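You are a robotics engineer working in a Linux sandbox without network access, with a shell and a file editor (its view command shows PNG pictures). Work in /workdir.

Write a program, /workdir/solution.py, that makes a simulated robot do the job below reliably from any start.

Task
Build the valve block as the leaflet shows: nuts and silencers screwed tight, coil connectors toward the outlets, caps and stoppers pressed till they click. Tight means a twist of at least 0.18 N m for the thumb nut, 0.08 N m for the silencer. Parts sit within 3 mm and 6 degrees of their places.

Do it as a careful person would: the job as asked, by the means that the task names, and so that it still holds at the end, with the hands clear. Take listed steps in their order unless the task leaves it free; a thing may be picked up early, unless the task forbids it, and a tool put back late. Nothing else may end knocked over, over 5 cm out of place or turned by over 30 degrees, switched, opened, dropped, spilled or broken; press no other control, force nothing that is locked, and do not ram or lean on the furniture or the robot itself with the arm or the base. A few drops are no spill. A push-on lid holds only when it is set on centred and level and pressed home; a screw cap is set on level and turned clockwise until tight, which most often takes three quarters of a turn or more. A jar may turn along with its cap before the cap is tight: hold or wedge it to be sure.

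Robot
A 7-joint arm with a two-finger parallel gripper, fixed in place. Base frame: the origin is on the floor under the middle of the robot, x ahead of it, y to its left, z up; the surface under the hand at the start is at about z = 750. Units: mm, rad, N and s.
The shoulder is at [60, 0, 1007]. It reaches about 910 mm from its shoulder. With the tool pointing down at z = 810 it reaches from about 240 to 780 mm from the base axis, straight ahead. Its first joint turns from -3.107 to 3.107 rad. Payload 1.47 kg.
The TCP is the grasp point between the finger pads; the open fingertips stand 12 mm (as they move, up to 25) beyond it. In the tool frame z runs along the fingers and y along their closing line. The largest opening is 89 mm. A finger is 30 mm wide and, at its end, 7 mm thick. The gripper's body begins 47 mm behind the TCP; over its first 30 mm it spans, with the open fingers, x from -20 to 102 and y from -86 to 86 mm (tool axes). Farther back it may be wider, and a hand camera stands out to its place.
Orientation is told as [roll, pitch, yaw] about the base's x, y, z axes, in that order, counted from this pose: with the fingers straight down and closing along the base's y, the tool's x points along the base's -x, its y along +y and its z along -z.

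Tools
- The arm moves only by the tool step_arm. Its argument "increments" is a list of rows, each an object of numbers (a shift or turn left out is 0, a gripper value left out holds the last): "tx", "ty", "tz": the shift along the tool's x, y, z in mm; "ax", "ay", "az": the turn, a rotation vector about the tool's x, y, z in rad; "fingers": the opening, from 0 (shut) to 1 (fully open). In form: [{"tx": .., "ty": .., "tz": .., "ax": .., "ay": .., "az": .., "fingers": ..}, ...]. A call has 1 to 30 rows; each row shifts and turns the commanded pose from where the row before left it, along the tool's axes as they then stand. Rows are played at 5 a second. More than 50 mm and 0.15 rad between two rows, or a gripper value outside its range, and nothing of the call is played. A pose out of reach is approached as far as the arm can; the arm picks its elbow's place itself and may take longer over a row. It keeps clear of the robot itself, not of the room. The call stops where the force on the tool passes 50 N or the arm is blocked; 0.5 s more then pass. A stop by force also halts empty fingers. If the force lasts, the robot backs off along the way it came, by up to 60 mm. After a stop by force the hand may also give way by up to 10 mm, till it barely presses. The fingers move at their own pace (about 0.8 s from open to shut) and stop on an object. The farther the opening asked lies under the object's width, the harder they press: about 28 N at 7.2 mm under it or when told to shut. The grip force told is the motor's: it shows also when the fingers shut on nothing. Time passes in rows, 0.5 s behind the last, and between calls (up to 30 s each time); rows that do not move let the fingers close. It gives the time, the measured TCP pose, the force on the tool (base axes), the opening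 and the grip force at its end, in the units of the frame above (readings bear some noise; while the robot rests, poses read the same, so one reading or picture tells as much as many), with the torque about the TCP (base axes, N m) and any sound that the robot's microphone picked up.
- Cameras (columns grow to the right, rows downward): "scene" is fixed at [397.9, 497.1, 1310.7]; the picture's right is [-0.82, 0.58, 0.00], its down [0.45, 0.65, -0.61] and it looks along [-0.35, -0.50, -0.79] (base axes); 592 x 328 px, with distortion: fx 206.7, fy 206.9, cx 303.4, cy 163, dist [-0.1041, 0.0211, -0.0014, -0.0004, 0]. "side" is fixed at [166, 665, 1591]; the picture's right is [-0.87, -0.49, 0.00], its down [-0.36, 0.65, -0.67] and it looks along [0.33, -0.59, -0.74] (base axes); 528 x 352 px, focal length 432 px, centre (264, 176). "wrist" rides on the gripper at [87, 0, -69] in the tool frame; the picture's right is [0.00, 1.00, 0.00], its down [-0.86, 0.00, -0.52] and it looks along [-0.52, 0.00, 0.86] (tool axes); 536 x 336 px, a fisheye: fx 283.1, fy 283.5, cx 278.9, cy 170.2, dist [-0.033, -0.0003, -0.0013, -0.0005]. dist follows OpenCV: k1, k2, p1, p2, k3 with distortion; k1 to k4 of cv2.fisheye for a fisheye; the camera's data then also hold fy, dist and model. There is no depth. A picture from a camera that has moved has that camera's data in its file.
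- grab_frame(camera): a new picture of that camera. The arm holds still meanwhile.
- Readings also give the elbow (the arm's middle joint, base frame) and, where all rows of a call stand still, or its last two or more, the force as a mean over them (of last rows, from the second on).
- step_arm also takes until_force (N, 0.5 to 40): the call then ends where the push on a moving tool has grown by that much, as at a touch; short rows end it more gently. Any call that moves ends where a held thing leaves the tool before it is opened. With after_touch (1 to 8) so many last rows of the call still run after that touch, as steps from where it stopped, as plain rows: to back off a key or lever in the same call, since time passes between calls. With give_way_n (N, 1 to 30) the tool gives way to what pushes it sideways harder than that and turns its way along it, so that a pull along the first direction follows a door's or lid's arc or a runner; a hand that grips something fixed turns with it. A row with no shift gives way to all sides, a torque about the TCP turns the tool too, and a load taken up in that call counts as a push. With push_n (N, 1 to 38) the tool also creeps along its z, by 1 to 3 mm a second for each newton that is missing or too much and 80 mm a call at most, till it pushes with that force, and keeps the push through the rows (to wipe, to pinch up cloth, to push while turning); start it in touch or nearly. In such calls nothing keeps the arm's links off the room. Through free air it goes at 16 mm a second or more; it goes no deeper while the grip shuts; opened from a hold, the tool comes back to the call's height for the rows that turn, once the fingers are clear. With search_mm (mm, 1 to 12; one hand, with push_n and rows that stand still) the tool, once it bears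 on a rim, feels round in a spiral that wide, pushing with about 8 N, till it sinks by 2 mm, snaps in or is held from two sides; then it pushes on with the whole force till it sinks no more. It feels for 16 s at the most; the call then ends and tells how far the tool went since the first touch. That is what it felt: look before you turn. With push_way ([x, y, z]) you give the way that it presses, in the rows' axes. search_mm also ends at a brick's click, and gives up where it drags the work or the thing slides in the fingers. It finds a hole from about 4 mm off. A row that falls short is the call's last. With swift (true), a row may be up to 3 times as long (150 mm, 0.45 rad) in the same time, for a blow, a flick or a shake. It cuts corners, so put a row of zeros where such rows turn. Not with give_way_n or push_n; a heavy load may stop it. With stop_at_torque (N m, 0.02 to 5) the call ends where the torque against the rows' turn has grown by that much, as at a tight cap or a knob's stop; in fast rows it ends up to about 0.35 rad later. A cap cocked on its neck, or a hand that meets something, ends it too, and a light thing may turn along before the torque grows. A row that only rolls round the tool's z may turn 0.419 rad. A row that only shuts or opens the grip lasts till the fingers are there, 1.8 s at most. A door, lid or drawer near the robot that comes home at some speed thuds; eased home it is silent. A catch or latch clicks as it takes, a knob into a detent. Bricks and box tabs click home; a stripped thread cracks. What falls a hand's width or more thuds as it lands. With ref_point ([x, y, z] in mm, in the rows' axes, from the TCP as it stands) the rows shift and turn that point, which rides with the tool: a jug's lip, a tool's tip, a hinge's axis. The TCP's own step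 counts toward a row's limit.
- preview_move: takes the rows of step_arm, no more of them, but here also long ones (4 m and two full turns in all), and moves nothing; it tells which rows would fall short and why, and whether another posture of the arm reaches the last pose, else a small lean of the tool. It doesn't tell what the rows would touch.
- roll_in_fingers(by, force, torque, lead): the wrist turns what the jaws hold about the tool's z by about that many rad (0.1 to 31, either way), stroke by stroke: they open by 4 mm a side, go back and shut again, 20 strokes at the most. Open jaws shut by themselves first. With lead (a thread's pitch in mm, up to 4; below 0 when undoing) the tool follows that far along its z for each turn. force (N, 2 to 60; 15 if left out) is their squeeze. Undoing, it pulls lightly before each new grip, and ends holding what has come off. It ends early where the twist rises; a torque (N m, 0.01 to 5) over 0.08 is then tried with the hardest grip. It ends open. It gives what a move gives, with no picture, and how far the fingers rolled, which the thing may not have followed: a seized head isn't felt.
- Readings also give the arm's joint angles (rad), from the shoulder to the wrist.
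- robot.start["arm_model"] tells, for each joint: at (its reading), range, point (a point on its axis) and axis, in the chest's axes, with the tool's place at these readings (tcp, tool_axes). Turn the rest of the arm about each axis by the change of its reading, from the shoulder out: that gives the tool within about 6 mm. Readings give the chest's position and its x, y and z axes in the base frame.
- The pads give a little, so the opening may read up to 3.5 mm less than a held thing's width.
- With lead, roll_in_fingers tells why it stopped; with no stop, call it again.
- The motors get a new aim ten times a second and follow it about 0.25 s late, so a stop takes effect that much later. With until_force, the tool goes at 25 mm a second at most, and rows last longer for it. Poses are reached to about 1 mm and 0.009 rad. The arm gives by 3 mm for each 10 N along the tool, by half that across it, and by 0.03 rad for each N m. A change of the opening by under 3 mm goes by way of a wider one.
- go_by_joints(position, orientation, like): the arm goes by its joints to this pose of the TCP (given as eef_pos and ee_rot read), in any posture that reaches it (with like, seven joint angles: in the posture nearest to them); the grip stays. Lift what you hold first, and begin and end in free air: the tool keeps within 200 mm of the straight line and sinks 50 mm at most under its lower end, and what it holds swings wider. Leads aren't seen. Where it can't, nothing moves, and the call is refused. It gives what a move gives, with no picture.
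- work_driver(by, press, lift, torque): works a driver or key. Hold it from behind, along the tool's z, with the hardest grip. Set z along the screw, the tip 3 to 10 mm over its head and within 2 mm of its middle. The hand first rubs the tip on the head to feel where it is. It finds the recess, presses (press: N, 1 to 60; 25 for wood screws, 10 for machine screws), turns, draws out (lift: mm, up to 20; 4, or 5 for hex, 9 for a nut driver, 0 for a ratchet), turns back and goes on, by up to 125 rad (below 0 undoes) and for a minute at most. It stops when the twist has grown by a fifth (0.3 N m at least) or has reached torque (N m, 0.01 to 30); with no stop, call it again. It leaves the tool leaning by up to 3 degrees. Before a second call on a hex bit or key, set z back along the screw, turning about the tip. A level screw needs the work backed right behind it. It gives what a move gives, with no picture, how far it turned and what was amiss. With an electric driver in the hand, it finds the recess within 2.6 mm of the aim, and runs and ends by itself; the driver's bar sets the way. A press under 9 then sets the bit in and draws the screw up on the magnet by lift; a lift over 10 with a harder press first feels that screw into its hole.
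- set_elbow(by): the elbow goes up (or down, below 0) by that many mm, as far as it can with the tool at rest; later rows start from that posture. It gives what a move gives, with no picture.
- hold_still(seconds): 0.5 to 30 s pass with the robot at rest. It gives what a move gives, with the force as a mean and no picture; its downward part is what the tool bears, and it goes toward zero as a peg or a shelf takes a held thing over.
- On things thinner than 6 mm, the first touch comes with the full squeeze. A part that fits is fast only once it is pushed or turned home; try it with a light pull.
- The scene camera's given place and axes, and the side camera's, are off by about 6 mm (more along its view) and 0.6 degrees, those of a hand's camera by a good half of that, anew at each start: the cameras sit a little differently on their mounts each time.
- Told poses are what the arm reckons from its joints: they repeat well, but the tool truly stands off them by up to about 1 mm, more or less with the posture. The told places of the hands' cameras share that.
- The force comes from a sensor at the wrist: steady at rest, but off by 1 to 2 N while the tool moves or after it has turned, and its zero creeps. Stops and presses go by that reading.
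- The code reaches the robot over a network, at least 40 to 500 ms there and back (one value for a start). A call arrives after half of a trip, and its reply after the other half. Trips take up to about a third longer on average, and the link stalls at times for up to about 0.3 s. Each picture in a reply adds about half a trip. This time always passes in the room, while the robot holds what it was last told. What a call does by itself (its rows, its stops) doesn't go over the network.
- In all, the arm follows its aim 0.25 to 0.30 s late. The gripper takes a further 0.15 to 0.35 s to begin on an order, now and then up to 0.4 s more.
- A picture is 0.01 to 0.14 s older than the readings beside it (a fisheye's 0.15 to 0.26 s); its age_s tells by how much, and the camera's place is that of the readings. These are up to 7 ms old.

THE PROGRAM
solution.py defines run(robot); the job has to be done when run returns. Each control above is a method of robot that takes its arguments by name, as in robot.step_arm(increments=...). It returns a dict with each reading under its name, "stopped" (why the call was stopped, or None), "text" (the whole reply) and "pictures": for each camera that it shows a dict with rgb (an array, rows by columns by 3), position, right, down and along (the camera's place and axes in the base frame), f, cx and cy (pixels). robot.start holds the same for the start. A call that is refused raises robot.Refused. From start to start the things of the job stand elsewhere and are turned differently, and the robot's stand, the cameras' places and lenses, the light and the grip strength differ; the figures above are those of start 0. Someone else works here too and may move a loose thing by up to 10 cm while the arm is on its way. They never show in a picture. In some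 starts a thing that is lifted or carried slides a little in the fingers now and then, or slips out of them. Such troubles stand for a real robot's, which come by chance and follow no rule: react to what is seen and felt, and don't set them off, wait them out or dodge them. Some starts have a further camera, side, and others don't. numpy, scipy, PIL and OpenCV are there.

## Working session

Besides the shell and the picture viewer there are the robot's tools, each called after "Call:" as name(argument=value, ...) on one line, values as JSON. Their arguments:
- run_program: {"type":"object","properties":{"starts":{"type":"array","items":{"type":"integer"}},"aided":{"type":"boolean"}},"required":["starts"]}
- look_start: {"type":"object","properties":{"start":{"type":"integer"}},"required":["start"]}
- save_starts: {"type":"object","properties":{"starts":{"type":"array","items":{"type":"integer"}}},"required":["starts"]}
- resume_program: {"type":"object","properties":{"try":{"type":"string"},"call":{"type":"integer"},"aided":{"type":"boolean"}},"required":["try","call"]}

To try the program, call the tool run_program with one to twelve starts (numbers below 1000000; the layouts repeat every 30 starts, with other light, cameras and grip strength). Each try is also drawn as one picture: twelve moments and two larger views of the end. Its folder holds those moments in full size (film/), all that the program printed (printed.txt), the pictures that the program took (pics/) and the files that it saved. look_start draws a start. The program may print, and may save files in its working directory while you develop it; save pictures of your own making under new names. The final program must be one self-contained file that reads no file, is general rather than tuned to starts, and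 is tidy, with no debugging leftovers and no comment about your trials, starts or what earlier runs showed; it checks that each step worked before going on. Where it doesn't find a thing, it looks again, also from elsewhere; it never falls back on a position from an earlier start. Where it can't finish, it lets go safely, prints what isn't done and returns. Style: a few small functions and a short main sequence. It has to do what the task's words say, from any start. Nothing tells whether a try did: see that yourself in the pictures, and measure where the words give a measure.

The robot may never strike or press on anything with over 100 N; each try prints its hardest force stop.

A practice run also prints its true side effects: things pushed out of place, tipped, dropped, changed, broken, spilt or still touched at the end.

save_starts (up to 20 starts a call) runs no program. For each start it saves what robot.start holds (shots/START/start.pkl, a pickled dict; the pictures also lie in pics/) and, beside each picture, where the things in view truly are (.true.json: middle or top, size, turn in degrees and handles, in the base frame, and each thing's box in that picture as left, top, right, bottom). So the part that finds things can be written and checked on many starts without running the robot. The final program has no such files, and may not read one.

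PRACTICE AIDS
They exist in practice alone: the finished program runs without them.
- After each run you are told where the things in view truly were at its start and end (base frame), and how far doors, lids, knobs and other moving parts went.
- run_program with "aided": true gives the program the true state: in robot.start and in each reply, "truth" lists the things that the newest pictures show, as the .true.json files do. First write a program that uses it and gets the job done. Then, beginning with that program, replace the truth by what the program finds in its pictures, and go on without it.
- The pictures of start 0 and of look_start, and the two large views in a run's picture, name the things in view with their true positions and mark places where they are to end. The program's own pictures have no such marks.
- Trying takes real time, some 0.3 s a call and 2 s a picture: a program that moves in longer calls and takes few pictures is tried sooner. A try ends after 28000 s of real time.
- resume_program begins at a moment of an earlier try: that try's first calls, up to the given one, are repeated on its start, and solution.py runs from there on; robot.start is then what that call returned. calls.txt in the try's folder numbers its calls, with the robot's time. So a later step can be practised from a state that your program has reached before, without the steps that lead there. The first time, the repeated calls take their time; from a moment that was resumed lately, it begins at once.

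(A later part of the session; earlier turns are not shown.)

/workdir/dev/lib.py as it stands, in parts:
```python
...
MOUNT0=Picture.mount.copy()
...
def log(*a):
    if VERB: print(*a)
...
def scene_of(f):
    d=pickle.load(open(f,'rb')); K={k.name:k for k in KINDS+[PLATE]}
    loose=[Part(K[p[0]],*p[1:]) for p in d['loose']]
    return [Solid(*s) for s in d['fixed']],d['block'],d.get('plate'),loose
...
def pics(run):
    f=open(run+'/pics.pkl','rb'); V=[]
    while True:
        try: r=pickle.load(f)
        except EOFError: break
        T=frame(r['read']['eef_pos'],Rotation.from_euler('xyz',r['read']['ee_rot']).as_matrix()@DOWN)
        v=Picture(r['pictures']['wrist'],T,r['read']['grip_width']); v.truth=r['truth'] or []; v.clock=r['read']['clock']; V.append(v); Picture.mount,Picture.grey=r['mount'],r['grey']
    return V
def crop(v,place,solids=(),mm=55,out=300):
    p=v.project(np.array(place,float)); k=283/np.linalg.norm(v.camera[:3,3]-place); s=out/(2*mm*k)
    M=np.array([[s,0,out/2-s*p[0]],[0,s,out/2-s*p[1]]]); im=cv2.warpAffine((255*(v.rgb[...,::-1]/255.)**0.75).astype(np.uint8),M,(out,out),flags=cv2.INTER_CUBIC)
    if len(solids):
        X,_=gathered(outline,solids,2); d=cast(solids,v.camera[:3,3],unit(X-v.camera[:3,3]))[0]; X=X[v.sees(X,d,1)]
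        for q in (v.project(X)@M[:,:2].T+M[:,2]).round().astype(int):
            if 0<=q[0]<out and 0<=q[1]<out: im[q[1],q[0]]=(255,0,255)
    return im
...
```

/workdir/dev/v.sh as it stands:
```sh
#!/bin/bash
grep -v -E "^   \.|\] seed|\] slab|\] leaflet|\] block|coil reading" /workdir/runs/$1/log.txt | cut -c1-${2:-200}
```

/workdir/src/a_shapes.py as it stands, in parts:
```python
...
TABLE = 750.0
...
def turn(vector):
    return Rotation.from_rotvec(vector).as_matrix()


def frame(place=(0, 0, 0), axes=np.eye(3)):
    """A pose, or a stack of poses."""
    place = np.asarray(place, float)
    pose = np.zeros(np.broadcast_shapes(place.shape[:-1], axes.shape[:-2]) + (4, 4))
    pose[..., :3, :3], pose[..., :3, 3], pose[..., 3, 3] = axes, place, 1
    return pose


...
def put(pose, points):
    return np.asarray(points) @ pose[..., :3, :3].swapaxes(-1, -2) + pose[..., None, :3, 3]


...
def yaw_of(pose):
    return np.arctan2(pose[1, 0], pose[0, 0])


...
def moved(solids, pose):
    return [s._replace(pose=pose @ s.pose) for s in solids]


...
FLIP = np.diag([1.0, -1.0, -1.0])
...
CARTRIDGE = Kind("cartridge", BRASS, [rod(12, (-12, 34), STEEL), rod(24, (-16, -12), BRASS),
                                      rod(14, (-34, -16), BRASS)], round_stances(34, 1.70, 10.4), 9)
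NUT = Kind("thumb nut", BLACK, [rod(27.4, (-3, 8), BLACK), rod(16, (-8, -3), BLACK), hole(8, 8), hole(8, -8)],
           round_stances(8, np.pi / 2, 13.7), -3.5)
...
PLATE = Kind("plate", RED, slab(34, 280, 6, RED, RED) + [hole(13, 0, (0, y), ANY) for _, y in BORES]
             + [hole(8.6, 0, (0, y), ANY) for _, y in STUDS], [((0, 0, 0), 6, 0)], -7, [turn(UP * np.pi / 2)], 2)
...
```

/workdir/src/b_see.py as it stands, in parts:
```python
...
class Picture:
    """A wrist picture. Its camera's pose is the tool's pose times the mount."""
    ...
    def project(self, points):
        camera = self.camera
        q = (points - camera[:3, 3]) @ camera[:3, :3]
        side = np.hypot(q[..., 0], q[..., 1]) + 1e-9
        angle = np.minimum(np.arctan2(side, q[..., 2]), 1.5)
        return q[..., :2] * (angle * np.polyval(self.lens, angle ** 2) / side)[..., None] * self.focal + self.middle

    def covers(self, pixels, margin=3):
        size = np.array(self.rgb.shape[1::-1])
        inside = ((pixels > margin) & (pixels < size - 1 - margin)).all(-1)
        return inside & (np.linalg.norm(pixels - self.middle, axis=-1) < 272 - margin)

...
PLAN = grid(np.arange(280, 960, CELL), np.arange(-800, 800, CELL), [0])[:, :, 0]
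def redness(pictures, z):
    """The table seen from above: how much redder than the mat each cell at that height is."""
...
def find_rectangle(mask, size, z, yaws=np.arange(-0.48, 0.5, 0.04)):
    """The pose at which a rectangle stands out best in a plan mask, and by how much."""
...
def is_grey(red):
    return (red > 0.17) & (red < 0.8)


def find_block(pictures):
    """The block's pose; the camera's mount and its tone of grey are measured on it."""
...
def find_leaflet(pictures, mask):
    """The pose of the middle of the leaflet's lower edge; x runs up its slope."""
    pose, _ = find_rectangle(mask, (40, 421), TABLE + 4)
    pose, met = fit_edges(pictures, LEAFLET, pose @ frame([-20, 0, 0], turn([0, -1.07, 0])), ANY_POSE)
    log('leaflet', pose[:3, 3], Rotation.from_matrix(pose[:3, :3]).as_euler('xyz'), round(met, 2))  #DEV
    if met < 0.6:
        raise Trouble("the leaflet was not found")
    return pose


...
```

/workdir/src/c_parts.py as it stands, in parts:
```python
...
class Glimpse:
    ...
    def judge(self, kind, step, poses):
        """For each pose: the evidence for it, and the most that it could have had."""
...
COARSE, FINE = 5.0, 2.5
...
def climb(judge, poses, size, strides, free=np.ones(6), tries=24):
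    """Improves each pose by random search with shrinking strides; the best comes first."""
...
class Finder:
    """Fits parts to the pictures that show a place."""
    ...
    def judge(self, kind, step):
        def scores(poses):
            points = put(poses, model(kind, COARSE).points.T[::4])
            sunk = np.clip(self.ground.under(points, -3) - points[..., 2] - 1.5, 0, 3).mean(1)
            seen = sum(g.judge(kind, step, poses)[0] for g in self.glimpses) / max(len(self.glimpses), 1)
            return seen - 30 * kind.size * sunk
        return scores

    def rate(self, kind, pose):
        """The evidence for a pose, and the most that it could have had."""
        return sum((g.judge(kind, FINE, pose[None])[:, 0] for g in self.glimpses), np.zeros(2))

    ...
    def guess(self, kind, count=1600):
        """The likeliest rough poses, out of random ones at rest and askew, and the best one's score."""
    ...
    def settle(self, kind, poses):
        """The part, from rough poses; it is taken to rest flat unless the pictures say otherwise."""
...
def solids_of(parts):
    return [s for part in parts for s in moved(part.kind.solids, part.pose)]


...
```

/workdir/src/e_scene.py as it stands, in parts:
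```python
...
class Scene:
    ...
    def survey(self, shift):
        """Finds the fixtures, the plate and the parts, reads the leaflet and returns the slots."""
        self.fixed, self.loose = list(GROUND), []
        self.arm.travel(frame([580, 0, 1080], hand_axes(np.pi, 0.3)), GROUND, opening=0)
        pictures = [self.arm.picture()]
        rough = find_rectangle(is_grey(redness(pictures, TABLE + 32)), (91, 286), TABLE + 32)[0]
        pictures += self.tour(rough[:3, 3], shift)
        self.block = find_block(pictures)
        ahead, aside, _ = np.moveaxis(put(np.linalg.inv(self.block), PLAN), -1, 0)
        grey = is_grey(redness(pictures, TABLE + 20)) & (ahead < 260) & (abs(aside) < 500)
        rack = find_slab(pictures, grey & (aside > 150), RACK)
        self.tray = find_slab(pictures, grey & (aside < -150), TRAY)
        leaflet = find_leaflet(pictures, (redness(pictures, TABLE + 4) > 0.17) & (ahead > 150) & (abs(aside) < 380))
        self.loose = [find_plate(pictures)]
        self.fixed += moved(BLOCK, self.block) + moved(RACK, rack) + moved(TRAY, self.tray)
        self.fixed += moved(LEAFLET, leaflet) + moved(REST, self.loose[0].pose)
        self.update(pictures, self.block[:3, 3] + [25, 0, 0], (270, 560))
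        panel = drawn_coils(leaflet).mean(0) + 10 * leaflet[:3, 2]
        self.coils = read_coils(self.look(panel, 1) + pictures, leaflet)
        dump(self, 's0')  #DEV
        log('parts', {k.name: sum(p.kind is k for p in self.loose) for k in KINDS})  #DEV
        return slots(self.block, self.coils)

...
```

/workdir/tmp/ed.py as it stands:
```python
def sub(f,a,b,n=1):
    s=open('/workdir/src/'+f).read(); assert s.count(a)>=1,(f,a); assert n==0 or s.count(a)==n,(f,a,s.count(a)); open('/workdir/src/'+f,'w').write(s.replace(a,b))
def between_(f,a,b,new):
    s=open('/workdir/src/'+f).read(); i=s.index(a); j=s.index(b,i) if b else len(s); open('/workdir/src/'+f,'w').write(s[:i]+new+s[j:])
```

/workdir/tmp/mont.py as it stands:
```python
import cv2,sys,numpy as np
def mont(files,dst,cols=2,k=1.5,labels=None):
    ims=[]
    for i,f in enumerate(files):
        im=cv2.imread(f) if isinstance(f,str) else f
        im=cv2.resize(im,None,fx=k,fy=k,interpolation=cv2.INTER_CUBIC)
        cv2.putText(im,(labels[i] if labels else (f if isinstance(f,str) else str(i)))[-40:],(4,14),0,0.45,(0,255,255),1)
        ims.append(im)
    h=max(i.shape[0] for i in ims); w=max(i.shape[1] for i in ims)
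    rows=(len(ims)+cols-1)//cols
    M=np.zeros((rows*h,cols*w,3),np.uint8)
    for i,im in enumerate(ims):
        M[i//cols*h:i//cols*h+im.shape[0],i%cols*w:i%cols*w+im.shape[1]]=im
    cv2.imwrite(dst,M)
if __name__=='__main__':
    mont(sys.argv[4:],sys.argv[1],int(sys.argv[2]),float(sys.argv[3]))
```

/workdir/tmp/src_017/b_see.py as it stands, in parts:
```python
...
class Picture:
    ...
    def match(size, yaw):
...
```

```bash
cd /workdir; awk '/^\[/{t=substr($1,2)+0} t>=170 && t<180' runs/019_start136/log.txt | cut -c1-200;  dev/v.sh 019_start136 170 | awk '{t=substr($1,2)+0} t>=300 && t<=365'; cat > tmp/n1.py <<'E'
exec(open('/workdir/dev/lib.py').read())
import re
run='runs/019_start136'; V=pics(run); fixed,block,_,loose=scene_of(run+'/s0.pkl'); ims=[]
for l in open(run+'/log.txt'):
    m=re.match(r'\[(\d+)\] refit thumb nut \[(.*?)\].* st (\d)',l)
    if not m: continue
    t,at=int(m[1]),np.array(m[2].split(),float)
    P=[v for v in V if v.clock<=t+0.6][-4:]
    F=Finder(P,at,fixed); part=F.settle(NUT,F.guess(NUT)[0]); flip=part.pose@frame(axes=FLIP)
    flip=climb(F.judge(NUT,FINE),flip[None],10,np.geomspace(1,.2,6),np.array([1,1,0,0,0,0]))[0][0]
    print(t,part.stance,part.pose[:3,3],F.rate(NUT,part.pose),F.rate(NUT,flip))
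    ims+=[crop(v,at,mm=25,out=150) for v in P]+[crop(v,at,moved(NUT.solids,part.pose),mm=25,out=150) for v in P]
for i,im in enumerate(ims): ims[i]=(255*(im/255.)**0.7).astype(np.uint8)
mont(ims,'tmp/a.png',8,1)
E
python3 tmp/n1.py
```

```text
[170] refit cartridge [763.6  332.55 784.  ] moved [ 0.52 -0.41  0.  ] st 0 q 0.399 TRUE cartridge [765.0, 334.0, 784.0] y56.0 t0
[170] grasp cartridge cost 63.853 w 12.0 24.0 direct False lean 20.0 stretch 618.96 wind -0.092
   . [760.2, 331.2, 860.6] [0.005, 0.348, -2.616] F [-0.4, 0.0, -0.1] Tz -0.01 w 23.5 0.0 J [ 0.4  1.   0.1  1.  -0.1  0.8 -0.1]  
   . picture 28
[174] stayed 517.444 934.68 TRUE cartridge [765.0, 334.0, 784.0] y56.0 t0
   . [760.4, 331.2, 803.2] [0.005, 0.348, -2.616] F [0.2, 0.3, 0.1] Tz -0.01 w 23.5 0.0 J [ 0.4  1.1  0.1  1.  -0.1  0.7 -0.1]  
   . [760.4, 331.3, 803.0] [0.005, 0.348, -2.616] F [-0.2, 0.0, 0.0] Tz -0.01 w 12.0 27.7 J [ 0.4  1.1  0.1  1.  -0.1  0.7 -0.1]  
[300] stayed 0.946 [-0.01  1.82  1.53] -0.002
[304] gripped 34.0 off [0.12 0.1  0.22]
[307] hold plate true off [ 0.67  1.32 -1.82] tilt 0
[314] first touch [ 0.19 -0.31 -1.78]
[321] SITS? plate [ 0.12 -0.38 -0.91] turn 0.186 q 0.659 TRUE ing plate [566.0, 101.0, 789.0] y-90.0 t0
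[327] refit thumb nut [502.12 367.32 782.  ] moved [ 0.71 -1.19  0.  ] st 2 q 0.509 TRUE none
[327] grasp thumb nut cost 218.996 w 27.4 39.4 direct False lean 60.0 stretch 379.435 wind -1.105
[331] stayed 599.576 1134.219 TRUE none
[335] gripped 27.5 off [-0.17  0.05 -0.18]
[336] rest [390.  355.9 763.7] lean -30.0 drop 4.529 stretch 543.891 wind -0.429
[341] hold thumb nut true off [127.1  104.83  -5.62] tilt 0
[344] set down [ 0.03  0.76 -2.68]
[361] refit thumb nut [394.32 374.63 758.  ] moved [ 4.32 18.72 -5.7 ] st 0 q 0.317 TRUE none
[361] grasp thumb nut cost 14.622 w 27.4 39.4 direct True lean -0.0 stretch 426.548 wind 1.889
[364] stayed 271.523 992.642 TRUE none
327 2 [502.12 367.34 782.  ] [1265.94 2285.21] [1245.39 1982.77]
361 2 [394.55 374.82 758.  ] [2231.62 4536.04] [1313.45 4012.  ]
```

View /workdir/tmp/a.png

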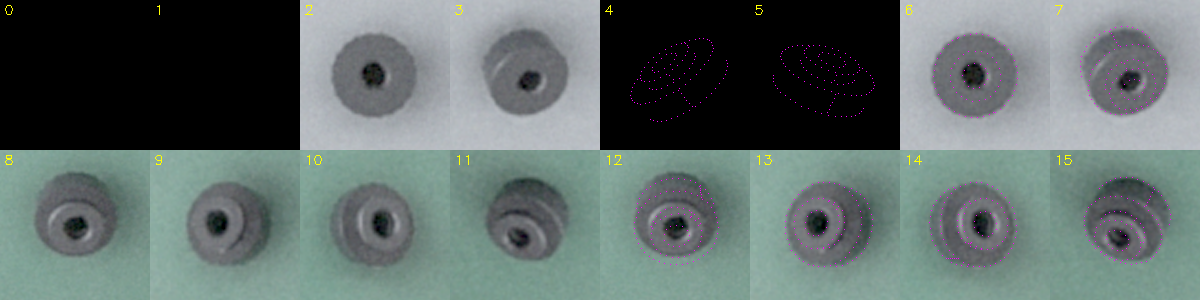

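```bash
cd /workdir; grep -n -B2 -E "passed 50|force on the tool pass|50 N|blocked" runs/019_start136/log.txt | cut -c1-220 | head -12;  grep -E "^   \." runs/019_start136/log.txt | grep -o "stopped.*" | cut -c1-50 | sed 's/[0-9]\+/N/' | sort | uniq -c; cat > tmp/l1.py <<'E'
exec(open('/workdir/dev/lib.py').read())
V=pics('runs/019_start165')[:11]; Picture.mount=MOUNT0.copy(); block=find_block(V)
R=redness(V,TABLE+4); im=cv2.applyColorMap(np.uint8(np.clip(np.nan_to_num(R)*400+60,0,255)),cv2.COLORMAP_JET)[::-1,::-1]
im=cv2.resize(im,(1072,456),interpolation=cv2.INTER_NEAREST)
top=np.hstack([V[0].rgb[...,::-1],V[3].rgb[...,::-1]])
cv2.imwrite('tmp/a.png',np.vstack([top,im]))
E
python3 tmp/l1.py; grep -h "\] leaflet" runs/01[4-9]*/log.txt | cut -d' ' -f3- | tr -s ' ' | sort -t']' -k3 | head -50 | tr '\n' '|' | cut -c1-3000
```

```text
433-   . [563.5, -24.9, 825.0] [0.004, 0.007, 2.885] F [1.2, 0.2, 0.1] Tz 0.0 w 16.5 27.7 J [ 0.2  0.3 -0.2  2.1  0.1  0.7  0.1] the grip shut on nothing {'fingers rolled': 6.283, 'strokes': 3}
434-[1722] rolled 6.283 the grip shut on nothing None
435:   . [564.4, -25.5, 828.7] [0.019, 0.003, 2.856] F [0.1, -0.6, 1.3] Tz 0.0 w 0.0 22.9 J [ 0.2  0.3 -0.3  2.1  0.1  0.8  0.2] the force on the tool passed its limit at 50 N (th {'stops so far': '1, the hardest at 50 N
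436-[1785] rolled 15.708 d pose is now the measured one None
437:   . [564.3, -25.4, 828.5] [0.019, 0.003, 2.857] F [0.2, 0.3, -0.3] Tz 0.0 w 36.0 0.1 J [ 0.2  0.3 -0.3  2.1  0.1  0.8  0.2]  {'stops so far': '1, the hardest at 50 N'}
438:   . [563.9, -25.5, 858.6] [0.019, 0.005, 2.856] F [0.2, 0.6, -0.4] Tz 0.01 w 36.0 0.1 J [ 0.2  0.3 -0.3  2.1  0.1  0.8  0.2]  {'stops so far': '1, the hardest at 50 N'}
439-   . picture 91
440:   . [477.6, -41.4, 879.9] [0.003, 0.4, 2.372] F [0.0, 0.6, -0.4] Tz -0.02 w 36.0 0.2 J [ 0.2 -0.2 -0.3  2.6 -0.7  0.5  1.3]  {'stops so far': '1, the hardest at 50 N'}
441-   . picture 92
442:   . [538.7, 63.9, 879.9] [-0.004, 0.396, 2.848] F [0.0, 0.7, -0.6] Tz -0.04 w 36.0 0.0 J [ 0.4 -0.  -0.2  2.4 -0.5  0.4  0.8]  {'stops so far': '1, the hardest at 50 N'}
--
445-[1793] TROUBLE redo False True
      1 stopped in row N: it sank and bears again, or is h
      3 stopped in row N: the force on the tool changed b
     16 stopped in row N: the force on the tool changed by
[ 703.42 -195.91 749.81] [-0.33 -1.14 0.34] 0.15|[ 684.54 -195.42 770.25] [-0.45 -1.13 0.46] 0.19|[ 680.51 -188.74 779.24] [-0.36 -1.05 0.34] 0.2|[765.12 54.95 751.62] [-0.01 -0.99 -0.02] 0.85|[788.54 44.08 751.51] [ 0. -1.08 -0.07] 0.9|[808.58 78.57 752.22] [ 0.01 -1.1 -0.1 ] 0.91|[788.75 -88.61 752.18] [-0. -1.1 -0.02] 0.92|[789.33 161.94 752.19] [ 0.01 -1.11 -0.04] 0.92|[808.77 78.72 751.99] [ 0. -1.1 -0.1] 0.92|[789.77 44.39 752.37] [-0. -1.09 -0.07] 0.93|[790.81 -22.93 751.83] [ 0. -1.08 0.09] 0.93|[794.12 -92.78 752.14] [ 0. -1.08 0.13] 0.93|[786.46 65.73 752.83] [ 0. -1.1 -0.07] 0.94|[793.33 -92.43 752.44] [ 0. -1.08 0.14] 0.94|[808.21 78.65 751.76] [ 0.01 -1.1 -0.1 ] 0.94|[809.04 53.45 751.31] [ 0.01 -1.11 0.05] 0.94|[809.07 53.45 751.26] [ 0. -1.12 0.05] 0.94|[818.76 97.02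 751.42] [-0.01 -1.08 0.06] 0.94|[844.97 -45.27 752.24] [-0. -1.08 -0.06] 0.94|[784.19 81.59 752.42] [-0. -1.04 -0.02] 0.95|[784.57 81.83 751.03] [-0. -1.07 -0.02] 0.95|[788.03 -89.38 752.65] [-0. -1.08 -0.02] 0.95|[789.54 43.95 752.78] [-0. -1.08 -0.07] 0.95|[793.41 -92.39 752.79] [ 0. -1.08 0.14] 0.95|[794.06 35.88 751.63] [-0. -1.09 0.06] 0.95|[794.61 35.55 752.51] [ 0. -1.08 0.06] 0.95|[803.52 100.42 752.41] [ 0. -1.08 0.03] 0.95|[803.99 100.79 752.54] [ 0. -1.08 0.03] 0.95|[818.2 98.23 751.8 ] [-0. -1.07 0.06] 0.95|[ 748.98 -148.54 753.4 ] [-0. -1.04 0.01] 0.96|[769.1 84.43 753.1 ] [ 0. -1.07 -0.07] 0.96|[784.35 65.82 752.17] [ 0. -1.08 -0.06] 0.96|[787.94 161.6 752.31] [ 0. -1.08 -0.03] 0.96|[791.31 -21.39 752.17] [ 0. -1.07 0.09] 0.96|[795.7 165.94 752.76] [-0. -1.08 0.08] 0.96|[849.5 11.38 752.58] [-0. -1.07 0.18] 0.96|[ 798.87 -239.18 752.44] [ 0. -1.07 -0.02] 0.97|[ 799.19 -235.98 752.2 ] [-0. -1.06 -0.01] 0.97|[768.79 82.87 752.71] [ 0. -1.08 -0.08] 0.97|[787.75 -88.88 752.46] [-0. -1.08 -0.02] 0.97|[790.69 -21.63 751.77] [-0. -1.08 0.09] 0.97|[796.78 8.29 752.74] [ 0. -1.06 -0.17] 0.97|[826.22 -87.69 752.61] [-0. -1.06 -0.05] 0.97|[ 781.08 -171.27 753.19] [-0. -1.06 0.03] 0.98|[ 799.98 -236.89 752.52] [ 0. -1.07 -0.02] 0.98|[823.33 -0.57 752.85] [ 0. -1.07 -0.04] 0.98|[848.5 10.24 752.89] [-0. -1.06 0.18] 0.98|[ 750.36 -149.64 753.04] [-0. -1.07 0.01] 0.99|[ 781.14 -171.12 752.99] [-0. -1.07 0.04] 0.99|
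```

View /workdir/tmp/a.png

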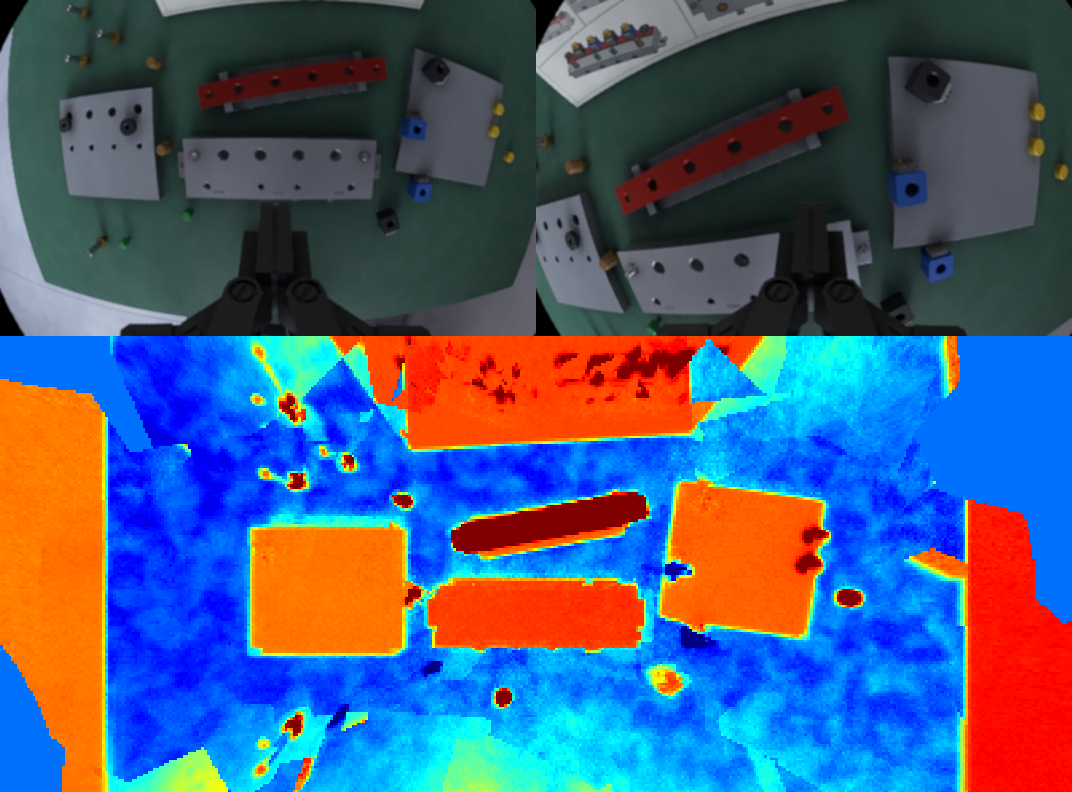

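```bash
cd /workdir; python3 - <<'E'
exec(open('/workdir/tmp/ed.py').read())
sub('b_see.py','find_rectangle(mask, (40, 421), TABLE + 4)','find_rectangle(mask, (80, 421), TABLE + 4)')
sub('b_see.py','frame([-20, 0, 0], turn([0, -1.07, 0]))','frame([-40, 0, 0], turn([0, -1.07, 0]))')
sub('e_scene.py','(redness(pictures, TABLE + 4) > 0.17) & (ahead > 150)','is_grey(redness(pictures, TABLE + 4)) & (ahead > 150)')
E
cat > tmp/t2.py <<'E'
exec(open('/workdir/dev/lib.py').read())
for run in sorted(glob.glob('runs/01[4679]_*')):
    V=pics(run)[:11]; Picture.mount=MOUNT0.copy(); log=lambda *a: None
    block=find_block(V)
    ahead, aside, _ = np.moveaxis(put(np.linalg.inv(block), PLAN), -1, 0)
    mask=is_grey(redness(V, TABLE + 4)) & (ahead > 150) & (abs(aside) < 380); out=[]
    log=lambda *a: out.append(a[1:]); r,c=find_rectangle(mask,(80,421),TABLE+4)
    try: L=find_leaflet(V,mask)
    except Trouble as t: print(t)
    print(run[6:8],run[14:],((r@frame([-40,0,0]))-L)[:2,3].round().astype(int),round(yaw_of(r)-out[0][1][2],2),round(float(c),2),out[0][2],end=' | ')
E
python3 tmp/t2.py > tmp/t2.out 2>&1 &
cat > tmp/n2.py <<'E'
exec(open('/workdir/dev/lib.py').read())
import re
for run in sorted(glob.glob('runs/01[679]_*')):
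  V=None
  for l in open(run+'/log.txt'):
    m=re.match(r'\[(\d+)\] refit thumb nut \[(.*?)\].* st (\S+) q (\S+)',l)
    if not m or float(m[4])<0.25: continue
    if V is None: V=pics(run); fixed,block,_,loose=scene_of(run+'/s0.pkl')
    t,at=int(m[1]),np.array(m[2].split(),float)
    P=[v for v in V if t-14<v.clock<=t+0.6 and v.covers(v.project(at),8)][-2:]
    others=solids_of([p for p in loose if np.linalg.norm(p.pose[:3,3]-at)>20 and p.kind not in (CARTRIDGE,PLATE)])
    F=Finder(P,at,fixed+others); R=[]; S=[]; free=np.array([1,1,0,0,0,0])
    for ax in (np.eye(3),FLIP):
        p=climb(F.judge(NUT,FINE),frame(at,ax)[None],10,np.geomspace(1.5,.2,7),free,16)[0][0]; R.append(F.rate(NUT,p))
        s=0
        for g in F.glimpses:
            q=climb(lambda ps:g.judge(NUT,FINE,ps)[0],p[None],10,np.geomspace(1,.2,6),free,16)[0]; s=s+g.judge(NUT,FINE,q)[:,0]
        S.append(s)
    (a,b),(c,d)=R,S
    print(run[6:8],run[14:],t,'st',m[3],len(P),f"joint {a[0]-b[0]:.0f} q {a[0]/a[1]-b[0]/b[1]:.2f}  each {c[0]-d[0]:.0f} q {c[0]/c[1]-d[0]/d[1]:.2f}")
E
python3 tmp/n2.py > tmp/n2.out; wait; cat tmp/t2.out; echo; sort -k9 -n -t' ' tmp/n2.out | awk '{print}' | sort -k8,8n | head -22; wc -l tmp/n2.out
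```

```text
14 101 [-4  1] 0.02 0.53 0.96 | 14 74 [-1 19] -0.01 0.5 0.95 | 14 78 [-1 -1] -0.01 0.51 0.97 | 14 80 [-1  0] -0.01 0.55 0.96 | 14 85 [-4 -4] -0.01 0.49 0.98 | 14 86 [-3  3] 0.02 0.51 0.98 | 14 91 [-2 -2] -0.01 0.5 0.95 | 14 92 [-6 16] -0.02 0.49 0.95 | 14 93 [-4  4] -0.02 0.51 0.97 | 14 94 [-5  5] -0.01 0.49 0.96 | 14 97 [-3 -6] 0.01 0.49 0.98 | 14 99 [-1 18] 0.0 0.48 0.99 | 16 0 [-5  5] 0.02 0.49 0.96 | 16 10 [-6  4] -0.01 0.51 0.95 | 16 14 [-4  3] -0.01 0.52 0.93 | 16 17 [-4 12] 0.02 0.48 0.94 | 16 21 [-5  3] 0.02 0.5 0.95 | 16 26 [-4  5] 0.01 0.5 0.98 | 16 27 [-3  7] 0.0 0.47 0.97 | 16 5 [-5 -3] -0.01 0.5 0.94 | 17 120 [-6 10] 0.02 0.48 0.96 | 17 122 [-6 17] -0.02 0.48 0.94 | 17 123 [-5  2] -0.02 0.52 0.96 | 17 127 [-3 -6] 0.01 0.5 0.97 | 17 129 [-5 22] 0.0 0.5 0.99 | 17 130 [-3  2] -0.01 0.52 0.98 | 17 131 [-4  5] 0.02 0.53 0.94 | 17 134 [-1 11] -0.01 0.51 0.97 | 17 136 [-4 22] 0.02 0.47 0.96 | 17 140 [-5  4] -0.02 0.54 0.96 | 17 145 [ -5 -10] 0.03 0.48 0.92 | 17 146 [-3  4] 0.01 0.5 0.98 | 19 130 [-3 -2] -0.01 0.53 0.97 | 19 131 [-4  1] 0.02 0.53 0.97 | 19 136 [-5 -6] 0.02 0.46 0.95 | 19 140 [-1  0] -0.02 0.54 0.94 | 19 151 [-4 -3] -0.02 0.52 0.96 | 19 154 [-2 10] -0.01 0.49 0.99 | 19 156 [-3 22] -0.0 0.47 0.98 | 19 158 [ -4 -10] 0.01 0.51 0.97 | 19 162 [-2 -3] 0.01 0.5 0.97 | 19 163 [-1 15] -0.02 0.51 0.86 | 19 165 [-3 -4] 0.02 0.51 0.97 | 19 168 [-1 -4] -0.0 0.51 0.97 | 
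0 tmp/n2.outTraceback (most recent call last):
  File "/workdir/tmp/n2.py", line 8, in <module>
    if V is None: V=pics(run); fixed,block,_,loose=scene_of(run+'/s0.pkl')
                                                   ~~~~~~~~^^^^^^^^^^^^^^^
  File "<string>", line 39, in scene_of
FileNotFoundError: [Errno 2] No such file or directory: 'runs/016_start0/s0.pkl'
```

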